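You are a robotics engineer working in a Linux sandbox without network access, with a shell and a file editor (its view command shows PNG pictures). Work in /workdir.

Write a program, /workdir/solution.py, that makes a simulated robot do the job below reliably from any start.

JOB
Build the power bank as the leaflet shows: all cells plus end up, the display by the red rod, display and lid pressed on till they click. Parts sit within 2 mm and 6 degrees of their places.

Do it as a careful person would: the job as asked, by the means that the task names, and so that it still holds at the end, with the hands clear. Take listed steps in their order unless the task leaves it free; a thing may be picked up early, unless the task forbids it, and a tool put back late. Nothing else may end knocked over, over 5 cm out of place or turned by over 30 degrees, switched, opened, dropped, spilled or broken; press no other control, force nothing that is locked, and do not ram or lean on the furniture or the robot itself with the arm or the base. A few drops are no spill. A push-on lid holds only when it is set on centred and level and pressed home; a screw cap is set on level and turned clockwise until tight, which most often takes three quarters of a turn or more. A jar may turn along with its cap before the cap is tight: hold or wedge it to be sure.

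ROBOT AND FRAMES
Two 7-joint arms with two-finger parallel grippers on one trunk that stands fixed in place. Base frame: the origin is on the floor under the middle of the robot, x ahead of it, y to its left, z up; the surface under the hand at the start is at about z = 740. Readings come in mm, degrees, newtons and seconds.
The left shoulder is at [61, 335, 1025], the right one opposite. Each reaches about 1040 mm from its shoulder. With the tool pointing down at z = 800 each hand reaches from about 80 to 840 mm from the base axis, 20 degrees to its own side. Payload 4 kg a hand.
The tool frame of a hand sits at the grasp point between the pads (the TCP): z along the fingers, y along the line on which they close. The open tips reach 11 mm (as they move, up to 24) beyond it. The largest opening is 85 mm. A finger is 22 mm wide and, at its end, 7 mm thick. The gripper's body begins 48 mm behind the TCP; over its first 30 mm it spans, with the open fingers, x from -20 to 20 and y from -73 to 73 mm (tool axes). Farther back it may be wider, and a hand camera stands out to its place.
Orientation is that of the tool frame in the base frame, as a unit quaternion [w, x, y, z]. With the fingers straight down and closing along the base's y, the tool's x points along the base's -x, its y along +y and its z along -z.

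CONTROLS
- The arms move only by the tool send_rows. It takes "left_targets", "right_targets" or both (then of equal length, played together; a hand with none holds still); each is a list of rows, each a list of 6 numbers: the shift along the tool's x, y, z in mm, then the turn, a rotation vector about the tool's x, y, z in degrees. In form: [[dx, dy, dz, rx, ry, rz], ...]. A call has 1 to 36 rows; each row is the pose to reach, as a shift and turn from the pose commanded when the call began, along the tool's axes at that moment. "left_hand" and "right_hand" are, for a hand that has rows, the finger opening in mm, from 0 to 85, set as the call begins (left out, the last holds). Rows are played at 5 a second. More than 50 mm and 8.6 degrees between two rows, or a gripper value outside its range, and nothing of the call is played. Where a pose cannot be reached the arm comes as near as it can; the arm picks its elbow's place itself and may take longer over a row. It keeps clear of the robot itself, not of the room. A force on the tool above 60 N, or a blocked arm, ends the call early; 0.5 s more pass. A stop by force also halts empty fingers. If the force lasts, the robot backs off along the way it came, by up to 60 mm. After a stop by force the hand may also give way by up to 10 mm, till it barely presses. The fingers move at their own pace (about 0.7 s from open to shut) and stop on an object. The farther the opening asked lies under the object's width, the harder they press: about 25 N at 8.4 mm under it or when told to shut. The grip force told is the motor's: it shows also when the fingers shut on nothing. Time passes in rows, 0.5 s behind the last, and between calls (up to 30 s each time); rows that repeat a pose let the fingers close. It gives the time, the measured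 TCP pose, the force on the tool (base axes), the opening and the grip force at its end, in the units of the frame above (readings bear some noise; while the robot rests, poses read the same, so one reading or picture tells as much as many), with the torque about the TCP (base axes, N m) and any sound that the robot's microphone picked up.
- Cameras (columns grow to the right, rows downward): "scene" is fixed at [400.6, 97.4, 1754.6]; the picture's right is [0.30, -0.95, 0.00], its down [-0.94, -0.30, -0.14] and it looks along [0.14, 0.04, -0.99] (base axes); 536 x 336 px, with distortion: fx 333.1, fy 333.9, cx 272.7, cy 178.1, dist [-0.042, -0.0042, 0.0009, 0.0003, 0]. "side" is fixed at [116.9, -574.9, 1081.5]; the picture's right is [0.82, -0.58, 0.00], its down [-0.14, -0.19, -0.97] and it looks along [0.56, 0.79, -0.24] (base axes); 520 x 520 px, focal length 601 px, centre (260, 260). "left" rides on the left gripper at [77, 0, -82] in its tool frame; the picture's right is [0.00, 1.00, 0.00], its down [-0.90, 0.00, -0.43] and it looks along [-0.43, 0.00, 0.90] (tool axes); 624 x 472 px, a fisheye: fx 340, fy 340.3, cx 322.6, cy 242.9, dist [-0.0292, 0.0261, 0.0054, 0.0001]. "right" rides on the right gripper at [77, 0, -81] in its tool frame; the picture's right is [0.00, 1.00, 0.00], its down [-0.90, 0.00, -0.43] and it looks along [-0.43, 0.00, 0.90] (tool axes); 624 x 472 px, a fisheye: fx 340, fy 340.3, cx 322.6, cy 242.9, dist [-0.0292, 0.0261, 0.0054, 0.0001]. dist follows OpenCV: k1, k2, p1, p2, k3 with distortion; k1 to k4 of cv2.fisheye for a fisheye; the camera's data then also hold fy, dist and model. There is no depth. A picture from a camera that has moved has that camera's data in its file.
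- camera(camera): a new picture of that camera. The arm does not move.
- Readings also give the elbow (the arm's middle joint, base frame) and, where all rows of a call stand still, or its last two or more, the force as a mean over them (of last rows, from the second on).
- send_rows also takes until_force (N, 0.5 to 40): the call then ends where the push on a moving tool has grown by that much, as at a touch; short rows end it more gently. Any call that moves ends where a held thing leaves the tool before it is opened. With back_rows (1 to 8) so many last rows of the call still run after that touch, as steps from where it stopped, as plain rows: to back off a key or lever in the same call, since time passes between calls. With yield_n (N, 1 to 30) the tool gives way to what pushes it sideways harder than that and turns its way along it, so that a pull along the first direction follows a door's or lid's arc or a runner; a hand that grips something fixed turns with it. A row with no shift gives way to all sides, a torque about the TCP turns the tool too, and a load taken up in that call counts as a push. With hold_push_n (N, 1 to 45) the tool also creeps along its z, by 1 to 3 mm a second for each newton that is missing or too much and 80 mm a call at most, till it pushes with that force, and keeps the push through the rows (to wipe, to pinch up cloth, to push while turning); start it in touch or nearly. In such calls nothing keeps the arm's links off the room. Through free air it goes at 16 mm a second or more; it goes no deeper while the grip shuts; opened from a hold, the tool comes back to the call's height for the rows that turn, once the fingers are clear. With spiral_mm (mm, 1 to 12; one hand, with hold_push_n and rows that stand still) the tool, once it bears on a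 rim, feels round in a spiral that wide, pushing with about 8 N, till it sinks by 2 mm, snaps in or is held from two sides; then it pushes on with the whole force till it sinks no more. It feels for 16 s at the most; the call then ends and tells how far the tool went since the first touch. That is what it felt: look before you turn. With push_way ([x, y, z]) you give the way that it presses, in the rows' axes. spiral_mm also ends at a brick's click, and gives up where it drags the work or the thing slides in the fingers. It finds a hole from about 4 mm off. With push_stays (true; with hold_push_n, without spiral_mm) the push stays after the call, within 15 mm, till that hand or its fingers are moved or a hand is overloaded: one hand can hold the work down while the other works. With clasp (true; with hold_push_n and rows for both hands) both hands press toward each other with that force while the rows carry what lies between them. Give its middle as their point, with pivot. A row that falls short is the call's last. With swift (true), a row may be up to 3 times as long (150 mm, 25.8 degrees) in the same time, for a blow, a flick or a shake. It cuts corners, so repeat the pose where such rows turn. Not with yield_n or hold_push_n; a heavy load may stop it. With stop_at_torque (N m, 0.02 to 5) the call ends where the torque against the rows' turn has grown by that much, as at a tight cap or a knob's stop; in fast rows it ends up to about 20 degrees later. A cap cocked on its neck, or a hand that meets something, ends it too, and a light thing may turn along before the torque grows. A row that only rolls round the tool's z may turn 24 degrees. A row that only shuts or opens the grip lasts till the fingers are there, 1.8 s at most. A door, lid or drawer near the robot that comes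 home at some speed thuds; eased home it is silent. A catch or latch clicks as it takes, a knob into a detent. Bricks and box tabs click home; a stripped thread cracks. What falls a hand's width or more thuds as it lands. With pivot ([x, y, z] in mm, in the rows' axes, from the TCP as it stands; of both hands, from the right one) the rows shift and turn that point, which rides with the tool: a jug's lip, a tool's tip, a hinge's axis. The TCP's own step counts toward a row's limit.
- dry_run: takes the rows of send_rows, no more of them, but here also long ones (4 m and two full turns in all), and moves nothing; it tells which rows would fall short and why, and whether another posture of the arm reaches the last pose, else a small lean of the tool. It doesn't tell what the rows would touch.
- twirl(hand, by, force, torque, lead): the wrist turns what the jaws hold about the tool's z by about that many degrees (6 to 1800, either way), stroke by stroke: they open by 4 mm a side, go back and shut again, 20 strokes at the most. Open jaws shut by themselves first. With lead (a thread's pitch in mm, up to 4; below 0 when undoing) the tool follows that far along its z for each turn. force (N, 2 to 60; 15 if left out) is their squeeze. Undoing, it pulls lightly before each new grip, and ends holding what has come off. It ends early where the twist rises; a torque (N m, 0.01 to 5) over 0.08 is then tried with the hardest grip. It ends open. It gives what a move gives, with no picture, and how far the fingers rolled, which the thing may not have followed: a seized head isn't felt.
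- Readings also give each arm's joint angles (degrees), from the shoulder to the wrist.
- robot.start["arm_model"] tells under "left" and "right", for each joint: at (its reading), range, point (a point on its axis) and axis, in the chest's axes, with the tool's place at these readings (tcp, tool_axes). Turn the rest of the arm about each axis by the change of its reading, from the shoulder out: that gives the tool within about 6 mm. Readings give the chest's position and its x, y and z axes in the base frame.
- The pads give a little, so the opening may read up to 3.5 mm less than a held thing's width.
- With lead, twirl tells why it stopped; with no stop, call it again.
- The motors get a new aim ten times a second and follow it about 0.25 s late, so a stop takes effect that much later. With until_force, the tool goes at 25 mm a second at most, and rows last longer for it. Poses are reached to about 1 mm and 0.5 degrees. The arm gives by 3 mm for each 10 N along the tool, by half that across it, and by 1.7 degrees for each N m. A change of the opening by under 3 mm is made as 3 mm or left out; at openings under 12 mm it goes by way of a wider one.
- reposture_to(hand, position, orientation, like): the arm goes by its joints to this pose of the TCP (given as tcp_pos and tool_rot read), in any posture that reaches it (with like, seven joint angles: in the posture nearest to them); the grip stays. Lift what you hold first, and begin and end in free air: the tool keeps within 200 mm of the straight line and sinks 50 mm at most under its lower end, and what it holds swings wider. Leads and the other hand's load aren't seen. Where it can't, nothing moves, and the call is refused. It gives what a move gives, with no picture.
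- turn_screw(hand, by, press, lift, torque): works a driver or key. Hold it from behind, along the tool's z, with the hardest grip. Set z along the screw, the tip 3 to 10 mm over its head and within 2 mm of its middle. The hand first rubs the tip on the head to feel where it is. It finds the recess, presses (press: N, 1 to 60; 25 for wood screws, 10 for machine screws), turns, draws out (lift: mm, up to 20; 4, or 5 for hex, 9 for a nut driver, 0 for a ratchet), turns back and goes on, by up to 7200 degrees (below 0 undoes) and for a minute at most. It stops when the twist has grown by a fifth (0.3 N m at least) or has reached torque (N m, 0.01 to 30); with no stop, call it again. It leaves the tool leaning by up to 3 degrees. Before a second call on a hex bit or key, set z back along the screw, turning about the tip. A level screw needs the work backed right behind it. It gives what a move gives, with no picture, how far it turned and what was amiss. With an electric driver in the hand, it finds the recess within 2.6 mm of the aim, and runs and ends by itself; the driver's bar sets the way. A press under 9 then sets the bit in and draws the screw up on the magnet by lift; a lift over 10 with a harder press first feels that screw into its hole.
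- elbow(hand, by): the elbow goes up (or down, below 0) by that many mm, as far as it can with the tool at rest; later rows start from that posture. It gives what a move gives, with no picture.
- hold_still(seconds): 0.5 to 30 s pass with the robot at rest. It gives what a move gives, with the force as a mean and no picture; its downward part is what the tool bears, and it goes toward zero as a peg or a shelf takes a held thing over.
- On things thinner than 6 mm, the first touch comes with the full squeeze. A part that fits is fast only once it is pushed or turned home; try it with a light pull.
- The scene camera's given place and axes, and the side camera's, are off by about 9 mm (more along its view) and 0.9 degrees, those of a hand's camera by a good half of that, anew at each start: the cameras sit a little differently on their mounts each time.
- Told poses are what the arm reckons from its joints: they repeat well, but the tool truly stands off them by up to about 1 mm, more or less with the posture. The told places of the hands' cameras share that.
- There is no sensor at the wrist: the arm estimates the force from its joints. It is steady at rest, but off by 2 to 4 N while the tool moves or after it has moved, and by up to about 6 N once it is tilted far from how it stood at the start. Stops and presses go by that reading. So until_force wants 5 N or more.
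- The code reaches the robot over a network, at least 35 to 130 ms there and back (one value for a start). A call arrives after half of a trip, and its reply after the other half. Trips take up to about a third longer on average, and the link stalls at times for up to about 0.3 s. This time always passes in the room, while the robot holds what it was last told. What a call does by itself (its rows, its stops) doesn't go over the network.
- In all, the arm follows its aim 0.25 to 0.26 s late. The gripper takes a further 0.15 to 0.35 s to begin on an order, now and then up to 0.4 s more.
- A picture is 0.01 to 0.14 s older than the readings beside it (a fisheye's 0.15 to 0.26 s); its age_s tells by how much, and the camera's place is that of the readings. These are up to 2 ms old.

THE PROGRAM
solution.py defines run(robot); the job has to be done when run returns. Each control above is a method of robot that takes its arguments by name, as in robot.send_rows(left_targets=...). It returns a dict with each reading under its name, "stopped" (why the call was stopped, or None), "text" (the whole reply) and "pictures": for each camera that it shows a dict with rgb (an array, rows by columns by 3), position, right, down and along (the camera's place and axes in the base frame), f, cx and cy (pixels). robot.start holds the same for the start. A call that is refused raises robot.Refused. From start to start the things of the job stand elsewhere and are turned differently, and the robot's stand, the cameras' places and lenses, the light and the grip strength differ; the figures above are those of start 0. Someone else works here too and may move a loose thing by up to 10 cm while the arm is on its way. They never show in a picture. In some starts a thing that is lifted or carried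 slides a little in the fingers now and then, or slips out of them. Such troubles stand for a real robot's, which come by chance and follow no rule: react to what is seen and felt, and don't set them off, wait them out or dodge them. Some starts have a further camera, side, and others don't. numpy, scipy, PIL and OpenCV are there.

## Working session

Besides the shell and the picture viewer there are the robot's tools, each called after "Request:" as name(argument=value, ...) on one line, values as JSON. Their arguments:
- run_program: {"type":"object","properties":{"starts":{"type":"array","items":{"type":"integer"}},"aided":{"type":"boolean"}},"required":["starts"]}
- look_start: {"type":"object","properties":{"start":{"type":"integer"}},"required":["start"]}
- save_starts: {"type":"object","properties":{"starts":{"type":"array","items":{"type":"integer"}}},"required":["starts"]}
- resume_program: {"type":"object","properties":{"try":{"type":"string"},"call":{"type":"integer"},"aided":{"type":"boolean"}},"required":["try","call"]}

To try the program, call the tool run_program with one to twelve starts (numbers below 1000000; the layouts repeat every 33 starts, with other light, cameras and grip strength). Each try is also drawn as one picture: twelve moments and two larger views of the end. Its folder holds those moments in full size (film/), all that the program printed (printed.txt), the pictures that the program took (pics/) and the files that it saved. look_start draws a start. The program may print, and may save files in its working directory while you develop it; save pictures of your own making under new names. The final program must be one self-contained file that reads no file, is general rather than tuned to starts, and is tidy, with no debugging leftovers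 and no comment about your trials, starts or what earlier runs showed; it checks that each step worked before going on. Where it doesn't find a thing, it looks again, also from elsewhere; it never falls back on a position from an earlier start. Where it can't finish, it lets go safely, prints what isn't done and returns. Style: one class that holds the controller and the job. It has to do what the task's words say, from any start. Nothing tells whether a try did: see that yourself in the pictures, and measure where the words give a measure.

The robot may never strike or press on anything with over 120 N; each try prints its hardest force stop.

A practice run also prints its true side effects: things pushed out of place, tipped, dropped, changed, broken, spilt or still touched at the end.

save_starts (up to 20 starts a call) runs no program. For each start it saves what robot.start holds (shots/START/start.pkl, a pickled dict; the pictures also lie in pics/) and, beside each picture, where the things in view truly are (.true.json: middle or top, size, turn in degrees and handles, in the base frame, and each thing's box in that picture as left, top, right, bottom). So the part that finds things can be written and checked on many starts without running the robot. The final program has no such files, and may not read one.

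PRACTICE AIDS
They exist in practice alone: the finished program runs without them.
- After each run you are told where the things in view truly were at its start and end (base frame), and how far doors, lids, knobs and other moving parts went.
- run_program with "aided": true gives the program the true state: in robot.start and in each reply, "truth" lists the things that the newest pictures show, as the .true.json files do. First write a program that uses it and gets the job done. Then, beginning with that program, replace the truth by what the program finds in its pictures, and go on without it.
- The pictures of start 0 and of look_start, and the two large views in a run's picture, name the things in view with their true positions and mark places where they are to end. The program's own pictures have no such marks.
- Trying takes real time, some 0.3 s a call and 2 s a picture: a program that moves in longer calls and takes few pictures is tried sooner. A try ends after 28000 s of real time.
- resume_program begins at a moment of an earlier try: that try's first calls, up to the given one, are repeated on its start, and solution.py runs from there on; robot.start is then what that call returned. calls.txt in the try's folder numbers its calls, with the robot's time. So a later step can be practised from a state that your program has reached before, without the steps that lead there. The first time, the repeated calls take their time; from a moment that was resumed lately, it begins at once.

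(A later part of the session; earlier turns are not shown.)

```bash
cd /workdir/src; cat p1_base.py p1b_search.py
```

```text
"""Builds the power bank of the leaflet, part by part, guided by the hand cameras.

Poses are 4 x 4 matrices in mm. A part's frame has its origin in the middle of its
underside, z up and +x toward the end that belongs at the red rod.
"""
import functools
import itertools
from types import SimpleNamespace

import cv2
import numpy as np
from numpy.linalg import inv, norm
from scipy.optimize import least_squares, linprog
from scipy.spatial.transform import Rotation


# ---------------------------------------------------------------- poses

def frame(xyz=(0, 0, 0), yaw=0.0, pitch=0.0, roll=0.0):
    pose = np.eye(4)
    pose[:3, :3] = Rotation.from_euler("ZYX", [yaw, pitch, roll], degrees=True).as_matrix()
    pose[:3, 3] = xyz
    return pose


def shift(x=0.0, y=0.0, z=0.0):
    pose = np.eye(4)
    pose[:3, 3] = x, y, z
    return pose


def from_row(row):
    """Pose of a shift and a rotation vector in degrees."""
    pose = shift(*row[:3])
    pose[:3, :3] = cv2.Rodrigues(np.radians(np.asarray(row[3:], float)))[0]
    return pose


def to_row(pose):
    return np.r_[pose[:3, 3], Rotation.from_matrix(pose[:3, :3]).as_rotvec(degrees=True)]


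def apply(pose, points):
    return np.asarray(points, float) @ pose[:3, :3].T + pose[:3, 3]


def heading(pose):
    """Direction of a frame's x axis seen from above, robust to any lean of that axis."""
    return np.degrees(np.arctan2(-pose[0, 1], pose[1, 1]))


def lean(pose):
    return np.degrees(np.arccos(np.clip(abs(pose[2, 2]), 0, 1)))


def wrap(angle):
    return (angle + 180) % 360 - 180


def pointing(xyz, yaw, tilt=0.0, roll=0.0):
    """Tool pose with the camera looking toward yaw and the fingers tilted that way."""
    return frame(xyz, yaw, -tilt, roll) @ np.diag([-1.0, 1.0, -1.0, 1.0])


# ---------------------------------------------------------------- the gripper

MOUNT = frame((77, 0, -81.5), pitch=-25.5) @ frame(yaw=90)
WRIST = 309.5
UPPER_ARM, FOREARM, REACH = 420.8, 314.3, 718
BENCH = 740


def tip_length(opening):
    """How far the finger tips stand beyond the TCP."""
    return -33 + np.sqrt(57.5 ** 2 - (opening / 2 - 5.7) ** 2)


def hand_boxes(opening):
    """Boxes (low corner, high corner) round the camera, the body and both fingers, in the tool frame."""
    half, tip = opening / 2, tip_length(opening)
    knuckle = 63 + 0.25 * half
    boxes = [((45, -25, -115), (102, 25, -66)), ((-45, -45, -200), (45, 45, -78)),
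             ((-20, -knuckle, -100), (20, knuckle, tip - 80)), ((-20, -40, -80), (20, 40, -48))]
    for width, outer, back, front in ((11, half + 7.5, 16, 0), (11, half + 14, 38, 16), (20, half + 33, 55, 38),
                                      (20, (half + 35 + knuckle) / 2, 68, 55), (20, knuckle - 4, 80, 68)):
        boxes.append(((-width, half, tip - back), (width, outer, tip - front)))
        boxes.append(((-width, -outer, tip - back), (width, -half, tip - front)))
    return np.array(boxes, float)


# ---------------------------------------------------------------- shapes

def slab(x, half_x, half_y, radius, low, high, edges=""):
    """A prism with rounded corners. Letters of edges: t top outline, b bottom outline,
    s upright silhouette, h rim of a hole, o hides what lies behind it."""
    return SimpleNamespace(x=x, half=np.array([half_x, half_y], float), radius=radius,
                           low=low, high=high, edges=edges)


def disc(x, radius, low, high, edges=""):
    return slab(x, radius, radius, radius, low, high, edges)


def outline(prism, spacing=1.5):
    """Points and outward normals round a prism, seen from above."""
    straight = prism.half - prism.radius
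    count = max(2, int(np.ceil(2 * prism.radius / spacing)))
    points, normals = [], []
    for quarter, signs in enumerate(((1, 1), (-1, 1), (-1, -1), (1, -1))):
        angles = np.pi / 2 * (quarter + (np.arange(count) + 0.5) / count)
        arc = np.c_[np.cos(angles), np.sin(angles)]
        along = quarter % 2
        steps = int(2 * straight[along] / spacing)
        normal = np.eye(2)[1 - along] * signs[1 - along]
        side = np.tile(normal * prism.half, (steps, 1))
        side[:, along] = straight[along] * (2 * (np.arange(steps) + 0.5) / max(steps, 1) - 1)
        points += [straight * signs + prism.radius * arc, side]
        normals += [arc, np.tile(normal, (steps, 1))]
    return np.vstack(points) + (prism.x, 0), np.vstack(normals)


def shape(*prisms):
    """Samples the level edges of the prisms once."""
    rows = []
    for index, prism in enumerate(prisms):
        points, normals = outline(prism)
        for letter, z, up in (("t", prism.high, 1), ("h", prism.high, 1), ("b", prism.low, -1)):
            if letter in prism.edges:
                rows.append(np.c_[points, np.full(len(points), z), normals,
                                  np.tile([up, letter != "h", index], (len(points), 1))])
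    rows = np.vstack(rows)
    return SimpleNamespace(prisms=prisms, points=rows[:, :3], normals=rows[:, 3:5],
                           up=rows[:, 5], solid=rows[:, 6] > 0, owner=rows[:, 7])


def box_of(prism):
    return np.array([(prism.x - prism.half[0], -prism.half[1], prism.low),
                     (prism.x + prism.half[0], prism.half[1], prism.high)])


def hidden(points, eye, boxes):
    """Which of the points the boxes hide from the eye."""
    way = eye - points
    way[np.abs(way) < 1e-9] = 1e-9
    first, second = ((np.reshape(boxes, (-1, 2, 3))[:, corner, None] - points) / way for corner in (0, 1))
    enter, leave = np.minimum(first, second).max(2), np.maximum(first, second).min(2)
    return ((enter < leave) & (leave > 0) & (enter < 1)).any(0)


def visible_edges(model, eye):
    """Points, tangents and prism numbers of the edges that an eye in the part's frame sees."""
    facing = np.sum(model.normals * (eye[:2] - model.points[:, :2]), 1) > 0
    seen = (facing & model.solid) | (model.up * (eye[2] - model.points[:, 2]) > 0)
    points, owners = [model.points[seen]], [model.owner[seen]]
    tangents = [np.c_[-model.normals[seen, 1], model.normals[seen, 0], np.zeros(seen.sum())]]
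    for index, prism in enumerate(model.prisms):
        if "s" not in prism.edges:
            continue
        heights = np.arange(prism.low + 0.75, prism.high, 1.5)
        for sx, sy, side in itertools.product((1, -1), repeat=3):
            centre = (prism.half - prism.radius) * (sx, sy) + (prism.x, 0)
            dx, dy = eye[:2] - centre
            ratio = prism.radius / max(np.hypot(dx, dy), 1e-6)
            angle = np.arctan2(dy, dx) + side * np.arccos(min(ratio, 1))
            normal = np.array([np.cos(angle), np.sin(angle)])
            if ratio < 1 and normal[0] * sx > 0 and normal[1] * sy > 0:
                points.append(np.c_[np.tile(centre + prism.radius * normal, (len(heights), 1)), heights])
                tangents.append(np.tile([0, 0, 1.0], (len(heights), 1)))
                owners.append(np.full(len(heights), index))
    points, tangents, owners = np.vstack(points), np.vstack(tangents), np.concatenate(owners)
    seen = np.ones(len(points), bool)
    for index, prism in enumerate(model.prisms):
        if "o" in prism.edges:
            seen &= (owners == index) | ~hidden(points, eye, box_of(prism) + [[0.15], [-0.15]])
    return points[seen], tangents[seen], owners[seen]


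# ---------------------------------------------------------------- edge fitting

def project(view, points):
    """Pixels of points in the camera's frame (a fisheye)."""
    fx, fy, cx, cy, k1, k2, k3, k4 = view.lens
    radius = np.hypot(points[..., 0], points[..., 1]) + 1e-9
    angle = np.arctan2(radius, points[..., 2])
    square = angle * angle
    scale = angle * (1 + square * (k1 + square * (k2 + square * (k3 + square * k4)))) / radius
    return np.stack([fx * points[..., 0] * scale + cx, fy * points[..., 1] * scale + cy], -1)


def in_sight(view, points, blockers=()):
    """Which base-frame points lie in the picture, clear of the hand and of (pose, box) blockers."""
    pixels = project(view, apply(inv(view.camera), points))
    rows, columns = view.image.shape[:2]
    seen = ((pixels > 6) & (pixels < (columns - 7, rows - 7))).all(1)
    for pose, boxes in ((view.tool, view.hand_boxes), *blockers):
        back = inv(pose)
        seen[seen] = ~hidden(apply(back, points[seen]), apply(back, view.camera[:3, 3]), boxes)
    return seen


def nearest_edge(image, pixels, normals, reach):
    """Offset along each normal to the likeliest edge within reach, and that edge's contrast."""
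    steps = np.arange(-reach - 1, reach + 1.01, 0.5)
    across = normals[:, ::-1] * (-1, 1)
    profile = 0
    for side in (-1, 0, 1):
        at = ((pixels + side * across)[:, None] + steps[:, None] * normals[:, None]).astype(np.float32)
        profile = profile + cv2.remap(image, at, None, cv2.INTER_CUBIC, borderMode=cv2.BORDER_REPLICATE) / 3
    slope, steps = norm(profile[:, 2:] - profile[:, :-2], axis=2), steps[2:-2]
    before, middle, after = slope[:, :-2], slope[:, 1:-1], slope[:, 2:]
    merit = ((middle >= before) & (middle > after)) * np.sqrt(middle) * np.exp(-(steps / reach) ** 2)
    best = np.arange(len(pixels)), merit.argmax(1)
    bend = np.minimum(before[best] - 2 * middle[best] + after[best], -1e-6)
    offsets = steps[best[1]] + 0.5 * np.clip(0.5 * (before[best] - after[best]) / bend, -0.5, 0.5)
    return offsets, np.where(merit[best] > 0, middle[best], 0)


def match(view, model, pose, reach, blockers):
    """Pairs the model's visible edge points with edges in the picture."""
    to_camera = inv(view.camera) @ pose
    points, tangents, owners = visible_edges(model, inv(to_camera)[:3, 3])
    seen = in_sight(view, apply(pose, points), blockers)
    if seen.sum() < 4:
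        return None
    points, tangents = points[seen], tangents[seen]
    pixels = project(view, apply(to_camera, points))
    along = project(view, apply(to_camera, points + 0.1 * tangents)) - pixels
    normals = along[:, ::-1] * (1, -1) / (norm(along, axis=1, keepdims=True) + 1e-12)
    offsets, contrast = nearest_edge(view.image, pixels, normals, reach)
    pull = np.stack([np.sum((project(view, apply(to_camera, points + 0.01 * axis)) - pixels) * normals, 1)
                     for axis in np.eye(3)], 1) / 0.01
    return SimpleNamespace(view=view, points=points, owners=owners[seen], pixels=pixels, normals=normals,
                           offsets=offsets, contrast=contrast, weights=np.clip(contrast / 25, 0, 1) ** 2,
                           jacobian=np.c_[pull, np.radians(np.cross(points, pull))])


def fit(views, model, guess, spread, reaches=(4, 3, 3, 2, 2), blockers=(), pivot=(0, 0, 0), start=None):
    """Draws a model onto the edges in the views, beginning at the guess or at a start near it.

    spread tells how far the guess may be off at the pivot, as a row in the part's frame. The
    result has the pose and its score: the share of visible edge points that lie on an edge.
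    """
    lever = np.eye(6)
    lever[:3, 3:] = np.radians(np.cross(pivot, np.eye(3)))
    stiffness = lever.T @ np.diag(1 / np.square(np.asarray(spread, float))) @ lever
    pose = guess if start is None else start
    for reach in reaches:
        matches = [m for m in (match(view, model, pose, reach, blockers) for view in views) if m]
        if not matches:
            return SimpleNamespace(pose=guess, score=0.0, matches=[])
        jacobian, offsets, weights, contrast = (
            np.concatenate([getattr(m, name) for m in matches])
            for name in ("jacobian", "offsets", "weights", "contrast"))
        strayed, step = to_row(inv(guess) @ pose), np.zeros(6)
        for scale in reach / np.array([2, 3, 5, 6]):
            trust = weights / (1 + ((offsets - jacobian @ step) / scale) ** 2) ** 2
            step = np.linalg.solve(jacobian.T @ (jacobian * trust[:, None]) + stiffness,
                                   jacobian.T @ (trust * offsets) - stiffness @ strayed)
        pose = pose @ from_row(step)
    on_edge = np.exp(-((offsets - jacobian @ step) / 0.8) ** 2) * np.clip(contrast / 12, 0, 1)
    return SimpleNamespace(pose=pose, score=on_edge.mean(), matches=matches, guess=guess, spread=spread)


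def improved(found, views, model, hops, blockers=()):
    """Hops a fit off look-alike edges for as long as that raises its score."""
    while found.score > 0.3:
        other = max((fit(views, model, found.guess, found.spread, (3, 2, 2), blockers,
                         start=found.pose @ shift(*(sign * np.array(hop))))
                     for hop in hops for sign in (1, -1)), key=lambda other: other.score)
        if other.score < found.score + 0.02:
            break
        found = other
    return found


# ---------------------------------------------------------------- searching from above

def tint(colours):
    """Red and blue against green, as shares of the brightness."""
    return (colours[..., ::2] - colours[..., 1:2]) / (colours.sum(-1, keepdims=True) + 30)


def overhead(views, centre, half, step):
    """The views laid onto the level of centre and blended: edge directions and tint for each cell."""
    xs, ys = (centre[k] + step * np.arange(-int(half[k] / step), int(half[k] / step) + 1) for k in (0, 1))
    grid = np.stack(np.broadcast_arrays(xs[None], ys[:, None], centre[2]), -1)
    total, weights = 0, 0
    for view in views:
        coarse = grid[::4, ::4]
        rays = view.camera[:3, 3] - coarse
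        weight = np.clip(rays[..., 2] / norm(rays, axis=-1) - 0.55, 0, 1) ** 2
        weight *= in_sight(view, coarse.reshape(-1, 3)).reshape(weight.shape)
        if not weight.any():
            continue
        weight = cv2.resize(cv2.erode(weight, np.ones((3, 3))), grid.shape[1::-1])[..., None]
        pixels = project(view, apply(inv(view.camera), grid)).astype(np.float32)
        colours = cv2.remap(cv2.GaussianBlur(view.image, (0, 0), 0.45 * step), pixels, None, cv2.INTER_LINEAR)
        dx, dy = (cv2.Sobel(np.log(colours + 25), cv2.CV_32F, k, 1 - k) / 8 for k in (1, 0))
        direction = np.stack([dx * dx - dy * dy, 2 * dx * dy], -1).sum(2)
        direction /= (dx * dx + dy * dy).sum(2, keepdims=True) + 0.06 ** 2
        total, weights = total + weight * np.dstack([direction, tint(colours)]), weights + weight
    blend = np.zeros((len(ys), len(xs), 4)) + total / (weights + 1e-3)
    return SimpleNamespace(grid=grid, step=step, maps=cv2.GaussianBlur(blend.astype(np.float32), (0, 0), 0.7))


def scan(plan, points, normals, yaws):
    """How well an outline fits the plan's edges at each cell, at its best yaw, and that yaw."""
    size = int(norm(points, axis=1).max() / plan.step) + 2
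    padded = np.pad(plan.maps[..., :2], ((size, size), (size, size), (0, 0)))
    best, best_yaw = np.full(plan.grid.shape[:2], -1.0), np.zeros(plan.grid.shape[:2])
    for yaw in yaws:
        turn = frame(yaw=yaw)[:2, :2]
        cells = np.rint(points @ turn.T / plan.step).astype(int) + size
        angles = 2 * (np.arctan2(normals[:, 1], normals[:, 0]) + np.radians(yaw))
        kernel = np.zeros((2 * size + 1, 2 * size + 1, 2), np.float32)
        np.add.at(kernel, (cells[:, 1], cells[:, 0]), np.c_[np.cos(angles), np.sin(angles)] / len(points))
        score = cv2.matchTemplate(padded, kernel, cv2.TM_CCORR)
        best_yaw[score > best] = yaw
        best = np.maximum(best, score)
    return best, best_yaw


def peaks(plan, score, yaws, count, apart):
    """The best places of a scan that lie apart, as (score, pose)."""
    score, found = score.copy(), []
    for _ in range(count):
        cell = np.unravel_index(score.argmax(), score.shape)
        found.append((score[cell], frame(plan.grid[cell], yaws[cell])))
        cv2.circle(score, (int(cell[1]), int(cell[0])), int(apart / plan.step), -1, -1)
    return found


def colours_at(views, points):
    """Colours of base-frame points in the views that show them."""
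    samples = [np.empty((0, 3))]
    for view in views:
        shown = points[in_sight(view, points)]
        columns, rows = np.rint(project(view, apply(inv(view.camera), shown))).astype(int).T
        samples.append(view.image[rows, columns])
    return np.vstack(samples)


def tint_at(views, points):
    samples = colours_at(views, points)
    return tint(np.median(samples, 0)) if len(samples) else np.zeros(2)
```

```bash
cd /workdir/src; cat p2_parts.py p2b_find.py p2c_hold.py
```

```text
# ---------------------------------------------------------------- the bench, in the jig's frame

TABLE, MAT, CEILING = -16.5, -10.5, 110
ROD = 65.5
PITCH = 20.8
BORES = PITCH * np.arange(-2.5, 3)

JIG_FRAME = [slab(0, 83, 24.6, 2.5, -10, 0, "t"), slab(0, 73.1, 14.6, 0.2, -5, 0, "h")]
RODS = [disc(x, 1.55, 4, 82, "s") for x in (-ROD, ROD)]
JIG = shape(*JIG_FRAME, *RODS)
RISERS = [(shift(y=110), slab(215, 50, 6.5, 0, MAT, -3.5)), (shift(y=52), slab(215, 50, 6.5, 0, MAT, -3.5))]
GROUND = [(shift(), slab(0, 2000, 2000, 0, -60, TABLE)), (shift(y=55), slab(0, 340, 160, 0, -60, MAT)), *RISERS]
RINGS = [(shift(y=y), disc(x, 13.2, MAT, 0)) for x in (160, 215, 270) for y in (-5, -60)]
RING_BOXES = np.array([apply(pose, box_of(ring)) for pose, ring in RINGS])
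MAT_BOXES = np.array([apply(pose, box_of(prism)) + [[-1], [1]] for pose, prism in GROUND[1:]])
SIGN = shift(y=209), slab(0, 40, 9, 0, MAT, 23)
LEAFLET = frame((0, 236, TABLE), roll=-28) @ shift(y=10), slab(-12, 252, 10, 0, 0, 320)
CHARGER = shift(y=98), slab(-525, 150, 45, 0, TABLE, 20)
CABLES = shift(y=-45), slab(-550, 152, 68, 0, TABLE, -11)
SCREENS = [(LEAFLET[0], box_of(LEAFLET[1]))]
FIXTURES = [
    (shift(), JIG_FRAME[0]), (shift(), slab(0, 71.5, 13.1, 8.5, 0, 4.2)),
    *[(shift(), disc(x, 2.5, 0, 85)) for x in (-ROD, ROD)],
    *RINGS, SIGN, LEAFLET, CHARGER, CABLES]


def ground_under(spot, half):
    """Points all over a foot of that half size, and the ground's height under them at a spot."""
    foot = np.array(list(itertools.product(np.linspace(-1, 1, 29), np.linspace(-1, 1, 9), [0]))) * (*half, 1)
    points, heights = apply(frame(spot[:3, 3], heading(spot)), foot), np.full(len(foot), TABLE)
    for pose, prism in GROUND:
        heights[(np.abs(points[:, :2] - pose[:2, 3] - (prism.x, 0)) <= prism.half).all(1)] = prism.high
    return foot, heights


def settled(spot, half):
    """The ways in which a flat foot of that half size can come to rest at a spot, as poses."""
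    foot, heights = ground_under(spot, half)
    planes = {(height, 0, 0) for height in heights if np.mean(heights == height) > 0.4}
    if np.ptp(heights):
        planes |= {tuple(linprog((1, x, y), -np.c_[np.ones(len(foot)), foot[:, :2]], -heights,
                                 bounds=(None, None)).x.round(3))
                   for x, y in np.array([(0.08, 0), (-0.08, 0), (0, 0.3), (0, -0.3)]) * half}
    return [frame((*spot[:2, 3], z), heading(spot), -np.degrees(along), np.degrees(across))
            for z, along, across in planes]


def solids(obstacles):
    """Packs (pose, prism) pairs into arrays."""
    return SimpleNamespace(
        centres=np.array([apply(pose, box_of(prism).mean(0)) for pose, prism in obstacles]),
        axes=np.array([pose[:3, :3].T for pose, _ in obstacles]),
        cores=np.array([(*(prism.half - prism.radius), (prism.high - prism.low) / 2) for _, prism in obstacles]),
        radii=np.array([prism.radius for _, prism in obstacles]))


def clearance(pose, boxes, packed):
    """Least gap between boxes that ride with the pose and the solids, by separating axes."""
    own = np.broadcast_to(pose[:3, :3].T, packed.axes.shape)
    crossed = np.cross(packed.axes[:, :, None], own[:, None]).reshape(-1, 9, 3) + (0, 0, 1e-6)
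    axes = np.concatenate([packed.axes, own, crossed / norm(crossed, axis=2, keepdims=True)], 1)
    shares = np.abs(axes @ packed.axes.transpose(0, 2, 1))
    theirs = (shares * packed.cores[:, None]).sum(2) + packed.radii[:, None] * norm(shares[..., :2], axis=2)
    ours = np.abs(axes @ pose[:3, :3]) @ (boxes[:, 1] - boxes[:, 0]).T / 2
    apart = np.abs(axes @ apply(pose, boxes.mean(1)).T - axes @ packed.centres[..., None])
    return (apart - ours - theirs[..., None]).max(1).min()


GROUND_SOLIDS = solids(GROUND)


# ---------------------------------------------------------------- the parts

def rod_holes(z):
    return [disc(x, 2.1, 0, z, "h") for x in (-ROD, ROD)]


def resting(body, pitch=0, roll=0):
    """A way to lie: the part's pose over the middle of its foot, and the foot's half size."""
    turn = frame(pitch=pitch, roll=roll) @ shift(z=-body.high / 2)
    spans = np.abs(turn[:3, :3]) @ (*body.half, body.high / 2)
    foot = np.maximum(spans[:2] - (0.3, 0.95 if abs(pitch) == 90 else 0) * np.array(body.radius), 0.5)
    return SimpleNamespace(pose=shift(z=spans[2]) @ turn, foot=foot, upright=not (pitch or roll))


def grip_of(width, tip, span, length, offsets=(0,), pose=shift(), tilts=(0, 15, 30, 45, 60), max_tilt=30):
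    """A way to take a part by two faces that are width apart and 2 * length long.

    tip is the usual height of the finger tips on the part and span the heights that they may have;
    pose places the grip, offsets move it along the faces and tilts lean the hand; max_tilt is
    the most that the hand may lean while it fits the part, below 0 for a grip that only moves it.
    """
    return SimpleNamespace(width=width, tip=tip, span=span, length=length, offsets=offsets,
                           pose=pose, tilts=tilts, max_tilt=max_tilt)


def kind_of(name, prisms, colour, grips, lying=(), directed=False):
    """A kind of part: colour is its tint, lying its other ways to lie; directed if its ends differ."""
    body = prisms[0]
    return SimpleNamespace(
        name=name, model=shape(*prisms), body=body, colour=np.array(colour), grips=grips, directed=directed,
        round=body.half[0] == body.radius, repeating=any(prism.x == BORES[0] for prism in prisms),
        solids=[body] + [prism for prism in prisms[1:] if "o" in prism.edges],
        rests=[resting(body, *angles) for angles in ((), *lying)])


NEUTRAL = (-0.02, -0.03)
ALONG = (0, -18, 18, -36, 36)
SPRING_BOARD = kind_of(
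    "spring board", [slab(0, 70, 11, 7.4, 0, 1.6, "t"), *rod_holes(1.6), *[disc(x, 6.4, 0, 1.6, "h") for x in BORES]],
    (-0.25, -0.21), [grip_of(22, -3.5, (-5.8, -2), 60, ALONG),
                     grip_of(12.6, 1.8, (1.8, 2), 60, (0, -PITCH, PITCH), tilts=(0,))])
GREY_HOLDER = kind_of(
    "grey holder", [slab(0, 70.5, 12, 7.6, 0, 18, "tbs"), *rod_holes(18), *[disc(x, 9.5, 0, 18, "h") for x in BORES]],
    NEUTRAL, [grip_of(24, 5, (2, 11), 60, ALONG)])
CELL = kind_of(
    "cell", [disc(0, 9.1, 0, 65), disc(0, 9.05, 1, 64, "tbs"), disc(0, 7.4, 0, 65, "h"), disc(0, 3.3, 0, 65, "h")],
    (0.12, 0.22), [grip_of(18.2, 42, (20, 55), 0),
                   grip_of(18.2, 26, (20, 55), 0, (-3, 3), tilts=(45, 60, 90, 135), max_tilt=-1)],
    [(90, 0), (0, 180)])
WHITE_HOLDER = kind_of(
    "white holder", [slab(0, 70.5, 12, 7.55, 0, 12, "tbs"), *rod_holes(12), *[disc(x, 4.5, 0, 12, "h") for x in BORES]],
    NEUTRAL, [grip_of(24, 2.5, (2, 7), 60, ALONG)])
CONTROL_BOARD = kind_of(
    "control board", [slab(0, 70, 11, 7.4, 0, 1.6, "t"), *rod_holes(1.6),
                      *[slab(x, 7.4, 3.7, 0.2, 1.6, 13.3, "to") for x in (-44, -22)],
                      slab(12, 4.5, 4.5, 0.2, 1.6, 5.2, "to"), slab(42, 13, 5.9, 0.2, 1.6, 5.1, "tbo")],
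    (-0.11, 0.2), [grip_of(7.4, 3.8, (2.8, 8), 17, (0, -11, 11), shift(x=-33))], directed=True)
DISPLAY = kind_of(
    "display", [slab(0, 15, 8, 0.3, 0, 8, "bs"), slab(0, 14.25, 7.15, 0.2, 0, 8, "h"),
                slab(-1.2, 10.75, 4.65, 0.2, 0, 8, "h"), slab(10.4, 1, 1.85, 0.2, 0, 8, "h"),
                *[slab(x, 1.85, 2.65, 0.2, 0, 8, "h") for x in (-8.25, -3.65, 0.9, 5.5)]],
    (-0.04, 0), [grip_of(16, 2.2, (2, 4.5), 14, (0, -8, 8), max_tilt=15),
                 grip_of(30, 2, (2, 4.5), 6, (0, -5, 5), frame(yaw=90), max_tilt=-1)], directed=True)
BUTTON = kind_of(
    "button", [disc(0, 6, 1.5, 10.5, "tso"), disc(0, 7.3, 0, 1.5, "b")],
    (0.26, -0.2), [grip_of(12, 2.8, (2, 6), 0, (0, -6, 6), max_tilt=15),
                   grip_of(12, -3.5, (-4, 7.5), 0, (-2.5, 2.5), tilts=(45,), max_tilt=-1),
                   grip_of(10.5, -4, (-6, 0), 0, (0, -6, 6), frame((0, 0, 5.25), roll=90), (0,), -1)], [(96, 0)])
SLEEVE = kind_of(
    "sleeve", [slab(0, 73, 14.6, 10, 0, 88, "tbs"), slab(0, 71.5, 13.1, 8.5, 0, 88, "h")],
    (-0.07, -0.06), [grip_of(29.2, 63, (40, 75), 60, ALONG)], [(0, 90)])
LID = kind_of(
    "lid", [slab(0, 73, 14.55, 10.2, 6.5, 9, "tbo"), *[slab(x, 8, 4.2, 0.2, 0, 9, "h") for x in (-44, -22)],
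            disc(12, 6.8, 0, 9, "h"), slab(42, 15.8, 8.6, 0.2, 0, 9, "h")],
    NEUTRAL, [grip_of(29, 4.5, (2, 4.5), 60, ALONG[:3], max_tilt=0),
              grip_of(29, 2, (2, 5), 60, ALONG, max_tilt=-1)], directed=True)


def step_of(kind, x, z, entry, touch, on=None, drop=0, clicks=False):
    """A step of the leaflet: the part's seat in the jig, the height at which it first meets the stack,
    where on it the finger tips may press, the part that it is aligned with, how far above its seat it is let go."""
    return SimpleNamespace(kind=kind, pose=shift(x, 0, z), entry=entry, touch=touch, on=on, drop=drop, clicks=clicks)


STEPS = [
    step_of(SPRING_BOARD, 0, 4.2, 84, shift(z=5.2), drop=5),
    step_of(GREY_HOLDER, 0, 5.9, 84, shift(z=18)),
    *[step_of(CELL, x, 8.8, 24, frame((0, 0, 65), 90), on=GREY_HOLDER) for x in BORES],
    step_of(WHITE_HOLDER, 0, 64, 84, shift(z=12)),
    step_of(CONTROL_BOARD, 0, 75.7, 84, shift(-33, 0, 13.3)),
    step_of(DISPLAY, 42, 81.3, 85, shift(z=8), on=CONTROL_BOARD, drop=0.7, clicks=True),
    step_of(BUTTON, 12, 80.7, 85, None, on=CONTROL_BOARD),
    step_of(SLEEVE, 0, 0, 86, shift(-7, -16, 88), on=CONTROL_BOARD),
    step_of(LID, 0, 82, 90, shift(-7, 0, 9), on=SLEEVE, drop=2, clicks=True)]
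NUDGES = ((1, 0, 0), (-1, 0, 0), (-1, 1.2, 0), (-1, -1.2, 0), (1, 0, 1.2), (1, 0, -1.2))


# ---------------------------------------------------------------- recognising parts

def nearest_views(views, point, count=3):
    showing = [view for view in views if in_sight(view, point[None])[0]]
    return sorted(showing, key=lambda view: norm(view.camera[:3, 3] - point))[:count]


def off_tint(tints, colour):
    """How far tints are from a colour, which glare may have paled."""
    share = np.clip(tints @ colour / (colour @ colour), 0.55, 1)
    return norm(tints - share[..., None] * colour, axis=-1)


def off_colour(views, kind, pose):
    inside = itertools.product(*[np.linspace(low, high, count + 2)[1:-1]
                                 for low, high, count in zip(*box_of(kind.body), (15, 5, 3))])
    return off_tint(tint_at(views, apply(pose, list(inside))), kind.colour)


def shades(view, points):
    """Brightness at a grid of base-frame points."""
    pixels = project(view, apply(inv(view.camera), points)).astype(np.float32)
    return cv2.remap(view.image, pixels, None, cv2.INTER_LINEAR).sum(-1)


def cell_reversed(views, pose, blockers):
    """Whether the nearest view of an end has a cell the other way round: only the plus end has a button."""
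    face = np.array([(r * np.cos(angle), r * np.sin(angle), 1)
                     for r in (1.2, 2.4, 3.2, 4, 4.8) for angle in np.arange(16) * np.pi / 8])
    for view in views:
        eye = apply(inv(pose), view.camera[:3, 3])
        end = 65 * (eye[2] > 32)
        points = apply(pose, face * (1, 1, end))
        seen = in_sight(view, points, [(shift(), MAT_BOXES), *blockers])
        if abs(eye[2] - 32.5) - 32.5 > 0.4 * norm(eye - (0, 0, end)) and seen.mean() > 0.5:
            shade = shades(view, points[None, seen])[0]
            pattern = shade - face[seen] @ np.linalg.lstsq(face[seen], shade, rcond=None)[0]
            return (pattern.std() > 0.06 * shade.mean()) != (end > 0)
    return False


def display_reversed(views, pose):
    """Whether the battery sign on the display's face fits the views better the other way round."""
    grid = np.stack([*np.meshgrid(np.linspace(-16, 16, 129), np.linspace(-7, 7, 57)), np.full((57, 129), 8)], -1)
    marks = [(1, prism) for prism in DISPLAY.model.prisms[2:]] + [(-1, slab(-1.2, 9.9, 3.8, 0, 0, 8))]
    sign = sum(weight * (np.abs(grid[..., :2] - (prism.x, 0)) < prism.half).all(-1) for weight, prism in marks)
    sign = cv2.GaussianBlur(sign.astype(np.float32), (0, 0), 2)[5:-5, 12:-12]
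    forward, backward = (sum(cv2.matchTemplate(shades(view, apply(pose, grid)), way, cv2.TM_CCOEFF_NORMED).max()
                             for view in views) for way in (sign, sign[:, ::-1].copy()))
    return backward > forward


def looks_reversed(views, kind, pose, blockers):
    """Whether a part whose outline tells nothing of its ends lies the other way round."""
    views = nearest_views(views, apply(pose, box_of(kind.body).mean(0)), len(views))
    if kind is CELL:
        return cell_reversed(views, pose, blockers)
    return kind is DISPLAY and display_reversed(views[:3], pose)


def examine(views, kind, rest, spot, blockers=SCREENS, earlier=()):
    """The part that rests about at a spot, tried at each turn that may look alike."""
    axes = np.abs(rest.pose[:3, :3].T)
    stubby = kind is BUTTON and not rest.upright
    hops = [axes @ (1.5, 0, 0), axes @ (0, 1.5, 0)] + [(PITCH, 0, 0)] * kind.repeating

    def best_of(grounds):
        fits = [fit(views, kind.model, ground @ rest.pose,
                    np.r_[axes @ (3, 3, 1.2), axes @ (4, 1.5, 3)] if lean(ground) > 0.5 else
                    np.r_[axes @ (3, 3, 0.4), axes @ (0.5, 0.3, 12 if stubby else 3)],
                    (6, 4, 3, 3, 2, 2), blockers) for ground in grounds]
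        return improved(max(fits, key=lambda found: found.score), views, kind.model, hops, blockers)

    turns = range(0, 360, 30 if stubby and not earlier else 180 if kind.directed else 360)
    best = best_of(ground for turn in turns for ground in settled(spot @ frame(yaw=turn), rest.foot))
    seen_in = [*views, *earlier]
    if looks_reversed(seen_in, kind, best.pose, blockers):
        pose = best.pose @ (frame((0, 0, 65), roll=180) if kind is CELL else frame(yaw=180))
        rest = min(kind.rests, key=lambda other: abs(other.pose[2, 2] - pose[2, 2]))
        best = best_of([pose @ inv(rest.pose)])
    return SimpleNamespace(kind=kind, rest=rest, spot=best.pose @ inv(rest.pose), pose=best.pose, views=seen_in,
                           score=best.score, stain=off_colour(views, kind, best.pose))


def placed(kind, rest, spot):
    return SimpleNamespace(kind=kind, rest=rest, spot=spot, pose=spot @ rest.pose, views=[])


def search(views, kind, rest, centre, half):
    """Places in a region at which the views may show a part, each with its merit."""
    points, tangents, _ = visible_edges(kind.model, apply(inv(rest.pose), (0, 0, 1e4)))
    points, tangents = apply(rest.pose, points), tangents @ rest.pose[:3, :3].T
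    level = np.median(points[:, 2])
    keep = (np.abs(points[:, 2] - level) < 4) & (np.abs(tangents[:, 2]) < 0.5)
    length = np.ptp(points[:, 0])
    yaws = [0] if kind.round and rest.upright else range(0, 180, int(550 / max(length, 50)))
    found = []
    for floor in (MAT, MAT + 7 if length > 100 and level < 5 else TABLE):
        plan = overhead(views, (*centre, floor - 1 + level), half, 2 if length > 100 else 1.5)
        score, best_yaw = scan(plan, points[keep, :2], tangents[keep][:, [1, 0]] * (1, -1), yaws)
        if norm(kind.colour) > 0.15 and (kind is not CELL or not rest.upright):
            score -= 2 * np.clip(off_tint(cv2.blur(plan.maps[..., 2:], (5, 5)), kind.colour) - 0.07, 0, 0.1)
        for strength, spot in peaks(plan, score, best_yaw, 14 if kind is CELL else 4, 12 + length / 5):
            near = nearest_views(views, spot[:3, 3])
            if strength > 0.15 and near and (np.abs(spot[:2, 3]) > JIG_FRAME[0].half).any():
                part = examine(near, kind, rest, spot)
                part.merit = part.score + strength - 3 * max(0, part.stain - 0.07)
                found += [part] if part.score > 0.4 and part.stain < 0.16 else []
    return found


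def bodies(part):
    return [(part.pose, prism) for prism in part.kind.solids]


def corners_of(pose, box):
    return apply(pose, list(itertools.product(*box.T)))


def top_of(part):
    return max(corners_of(part.pose, box_of(prism))[:, 2].max() for prism in part.kind.solids)


def overlap(first, second):
    """Whether two findings claim the same room."""
    core = box_of(first.kind.body) + [[1], [-1]] * np.array([3, 3, -3])
    return clearance(first.pose, core[None], solids(bodies(second))) < -2


# ---------------------------------------------------------------- ways to hold a part

PAD = np.array(list(itertools.product(np.arange(-11, 11.1, 0.5), [0], np.arange(-30, 0.1, 0.5))))


def holds(kind, final):
    """The ways to hold a kind of part by its outside, best first; if final, only those that can fit it.

    tool is the tool's pose on the part while it is carried, approach its pose as the fingers shut
    and lead the pose from which it comes; twin turns the part into a pose that looks the same.
    """
    ways = []
    for number, grip in enumerate(kind.grips):
        rolls = (0,) if final else (0, -4, 4, -8, 8, -14, 14)
        for offset, tilt in itertools.product(grip.offsets, range(-135, 136, 15)):
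            if abs(tilt) not in grip.tilts or (final and abs(tilt) > grip.max_tilt):
                continue
            height = grip.tip + 11 * abs(np.sin(np.radians(tilt)))
            pad = apply(pointing((offset, 0, height), 0, tilt), PAD)
            lowest = pad[np.abs(pad[:, 0]) < grip.length + 0.3, 2].min(initial=np.inf)
            fingers = pointing((0, 0, 0), 0, tilt) @ shift(z=-tip_length(grip.width))
            for roll, opening in itertools.product(rolls, (grip.width + 14, grip.width + 8)):
                rise = max(0, grip.span[0] - grip.tip + (opening / 2 + 7) * abs(np.sin(np.radians(roll))))
                cost = ((tilt / 22) ** 2 + max(tilt, 0) / 10 + abs(offset) / 9 + abs(roll) * 1.2 + number
                        + (opening < grip.width + 10))
                for yaw in range(0, 360, 15 if kind.round else 180) if lowest + rise <= grip.span[1] else ():
                    tips = grip.pose @ frame(yaw=yaw * kind.directed) @ shift(offset, 0, height + rise)
                    approach = tips @ frame(roll=roll) @ fingers
                    ways.append(SimpleNamespace(
                        name=(number, offset, tilt, yaw * kind.directed), cost=cost, width=grip.width,
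                        opening=opening, roll=roll, drop=max(0, 0.8 - grip.tip), swings=False,
                        tool=tips @ frame(roll=roll / 2 * (kind.body.high < 30)) @ fingers,
                        approach=approach, lead=approach, twin=frame(yaw=0 if kind.directed else yaw)))
    return sorted(ways, key=lambda way: way.cost)


def wall_holds():
    """The ways to pinch a lying sleeve's upper wall through an open end.

    The hand comes in on a slant, and the sleeve swings into line with the fingers as it is lifted.
    """
    ways = []
    for slant, offset, yaw, end in itertools.product((40, 45, 50), (0, -25, 25), (0, 180), (0, 180)):
        wall, fingers = shift(offset, 13.85, 80), pointing((0, 0, -5), yaw) @ shift(z=-tip_length(8))
        approach = wall @ frame(roll=-slant) @ fingers
        ways.append(SimpleNamespace(
            name=(slant, offset, yaw), cost=slant / 5 + abs(offset) / 9, width=1.5, opening=22, roll=0, drop=0,
            swings=True, tool=wall @ fingers, approach=approach, lead=shift(z=22) @ approach,
            twin=frame((0, 0, 44), pitch=end) @ shift(z=-44)))
    return ways


def without(parts, part):
    return [other for other in parts if other is not part]


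def cheapest(plans):
    return min(filter(None, plans), key=lambda plan: plan.cost, default=None)
```

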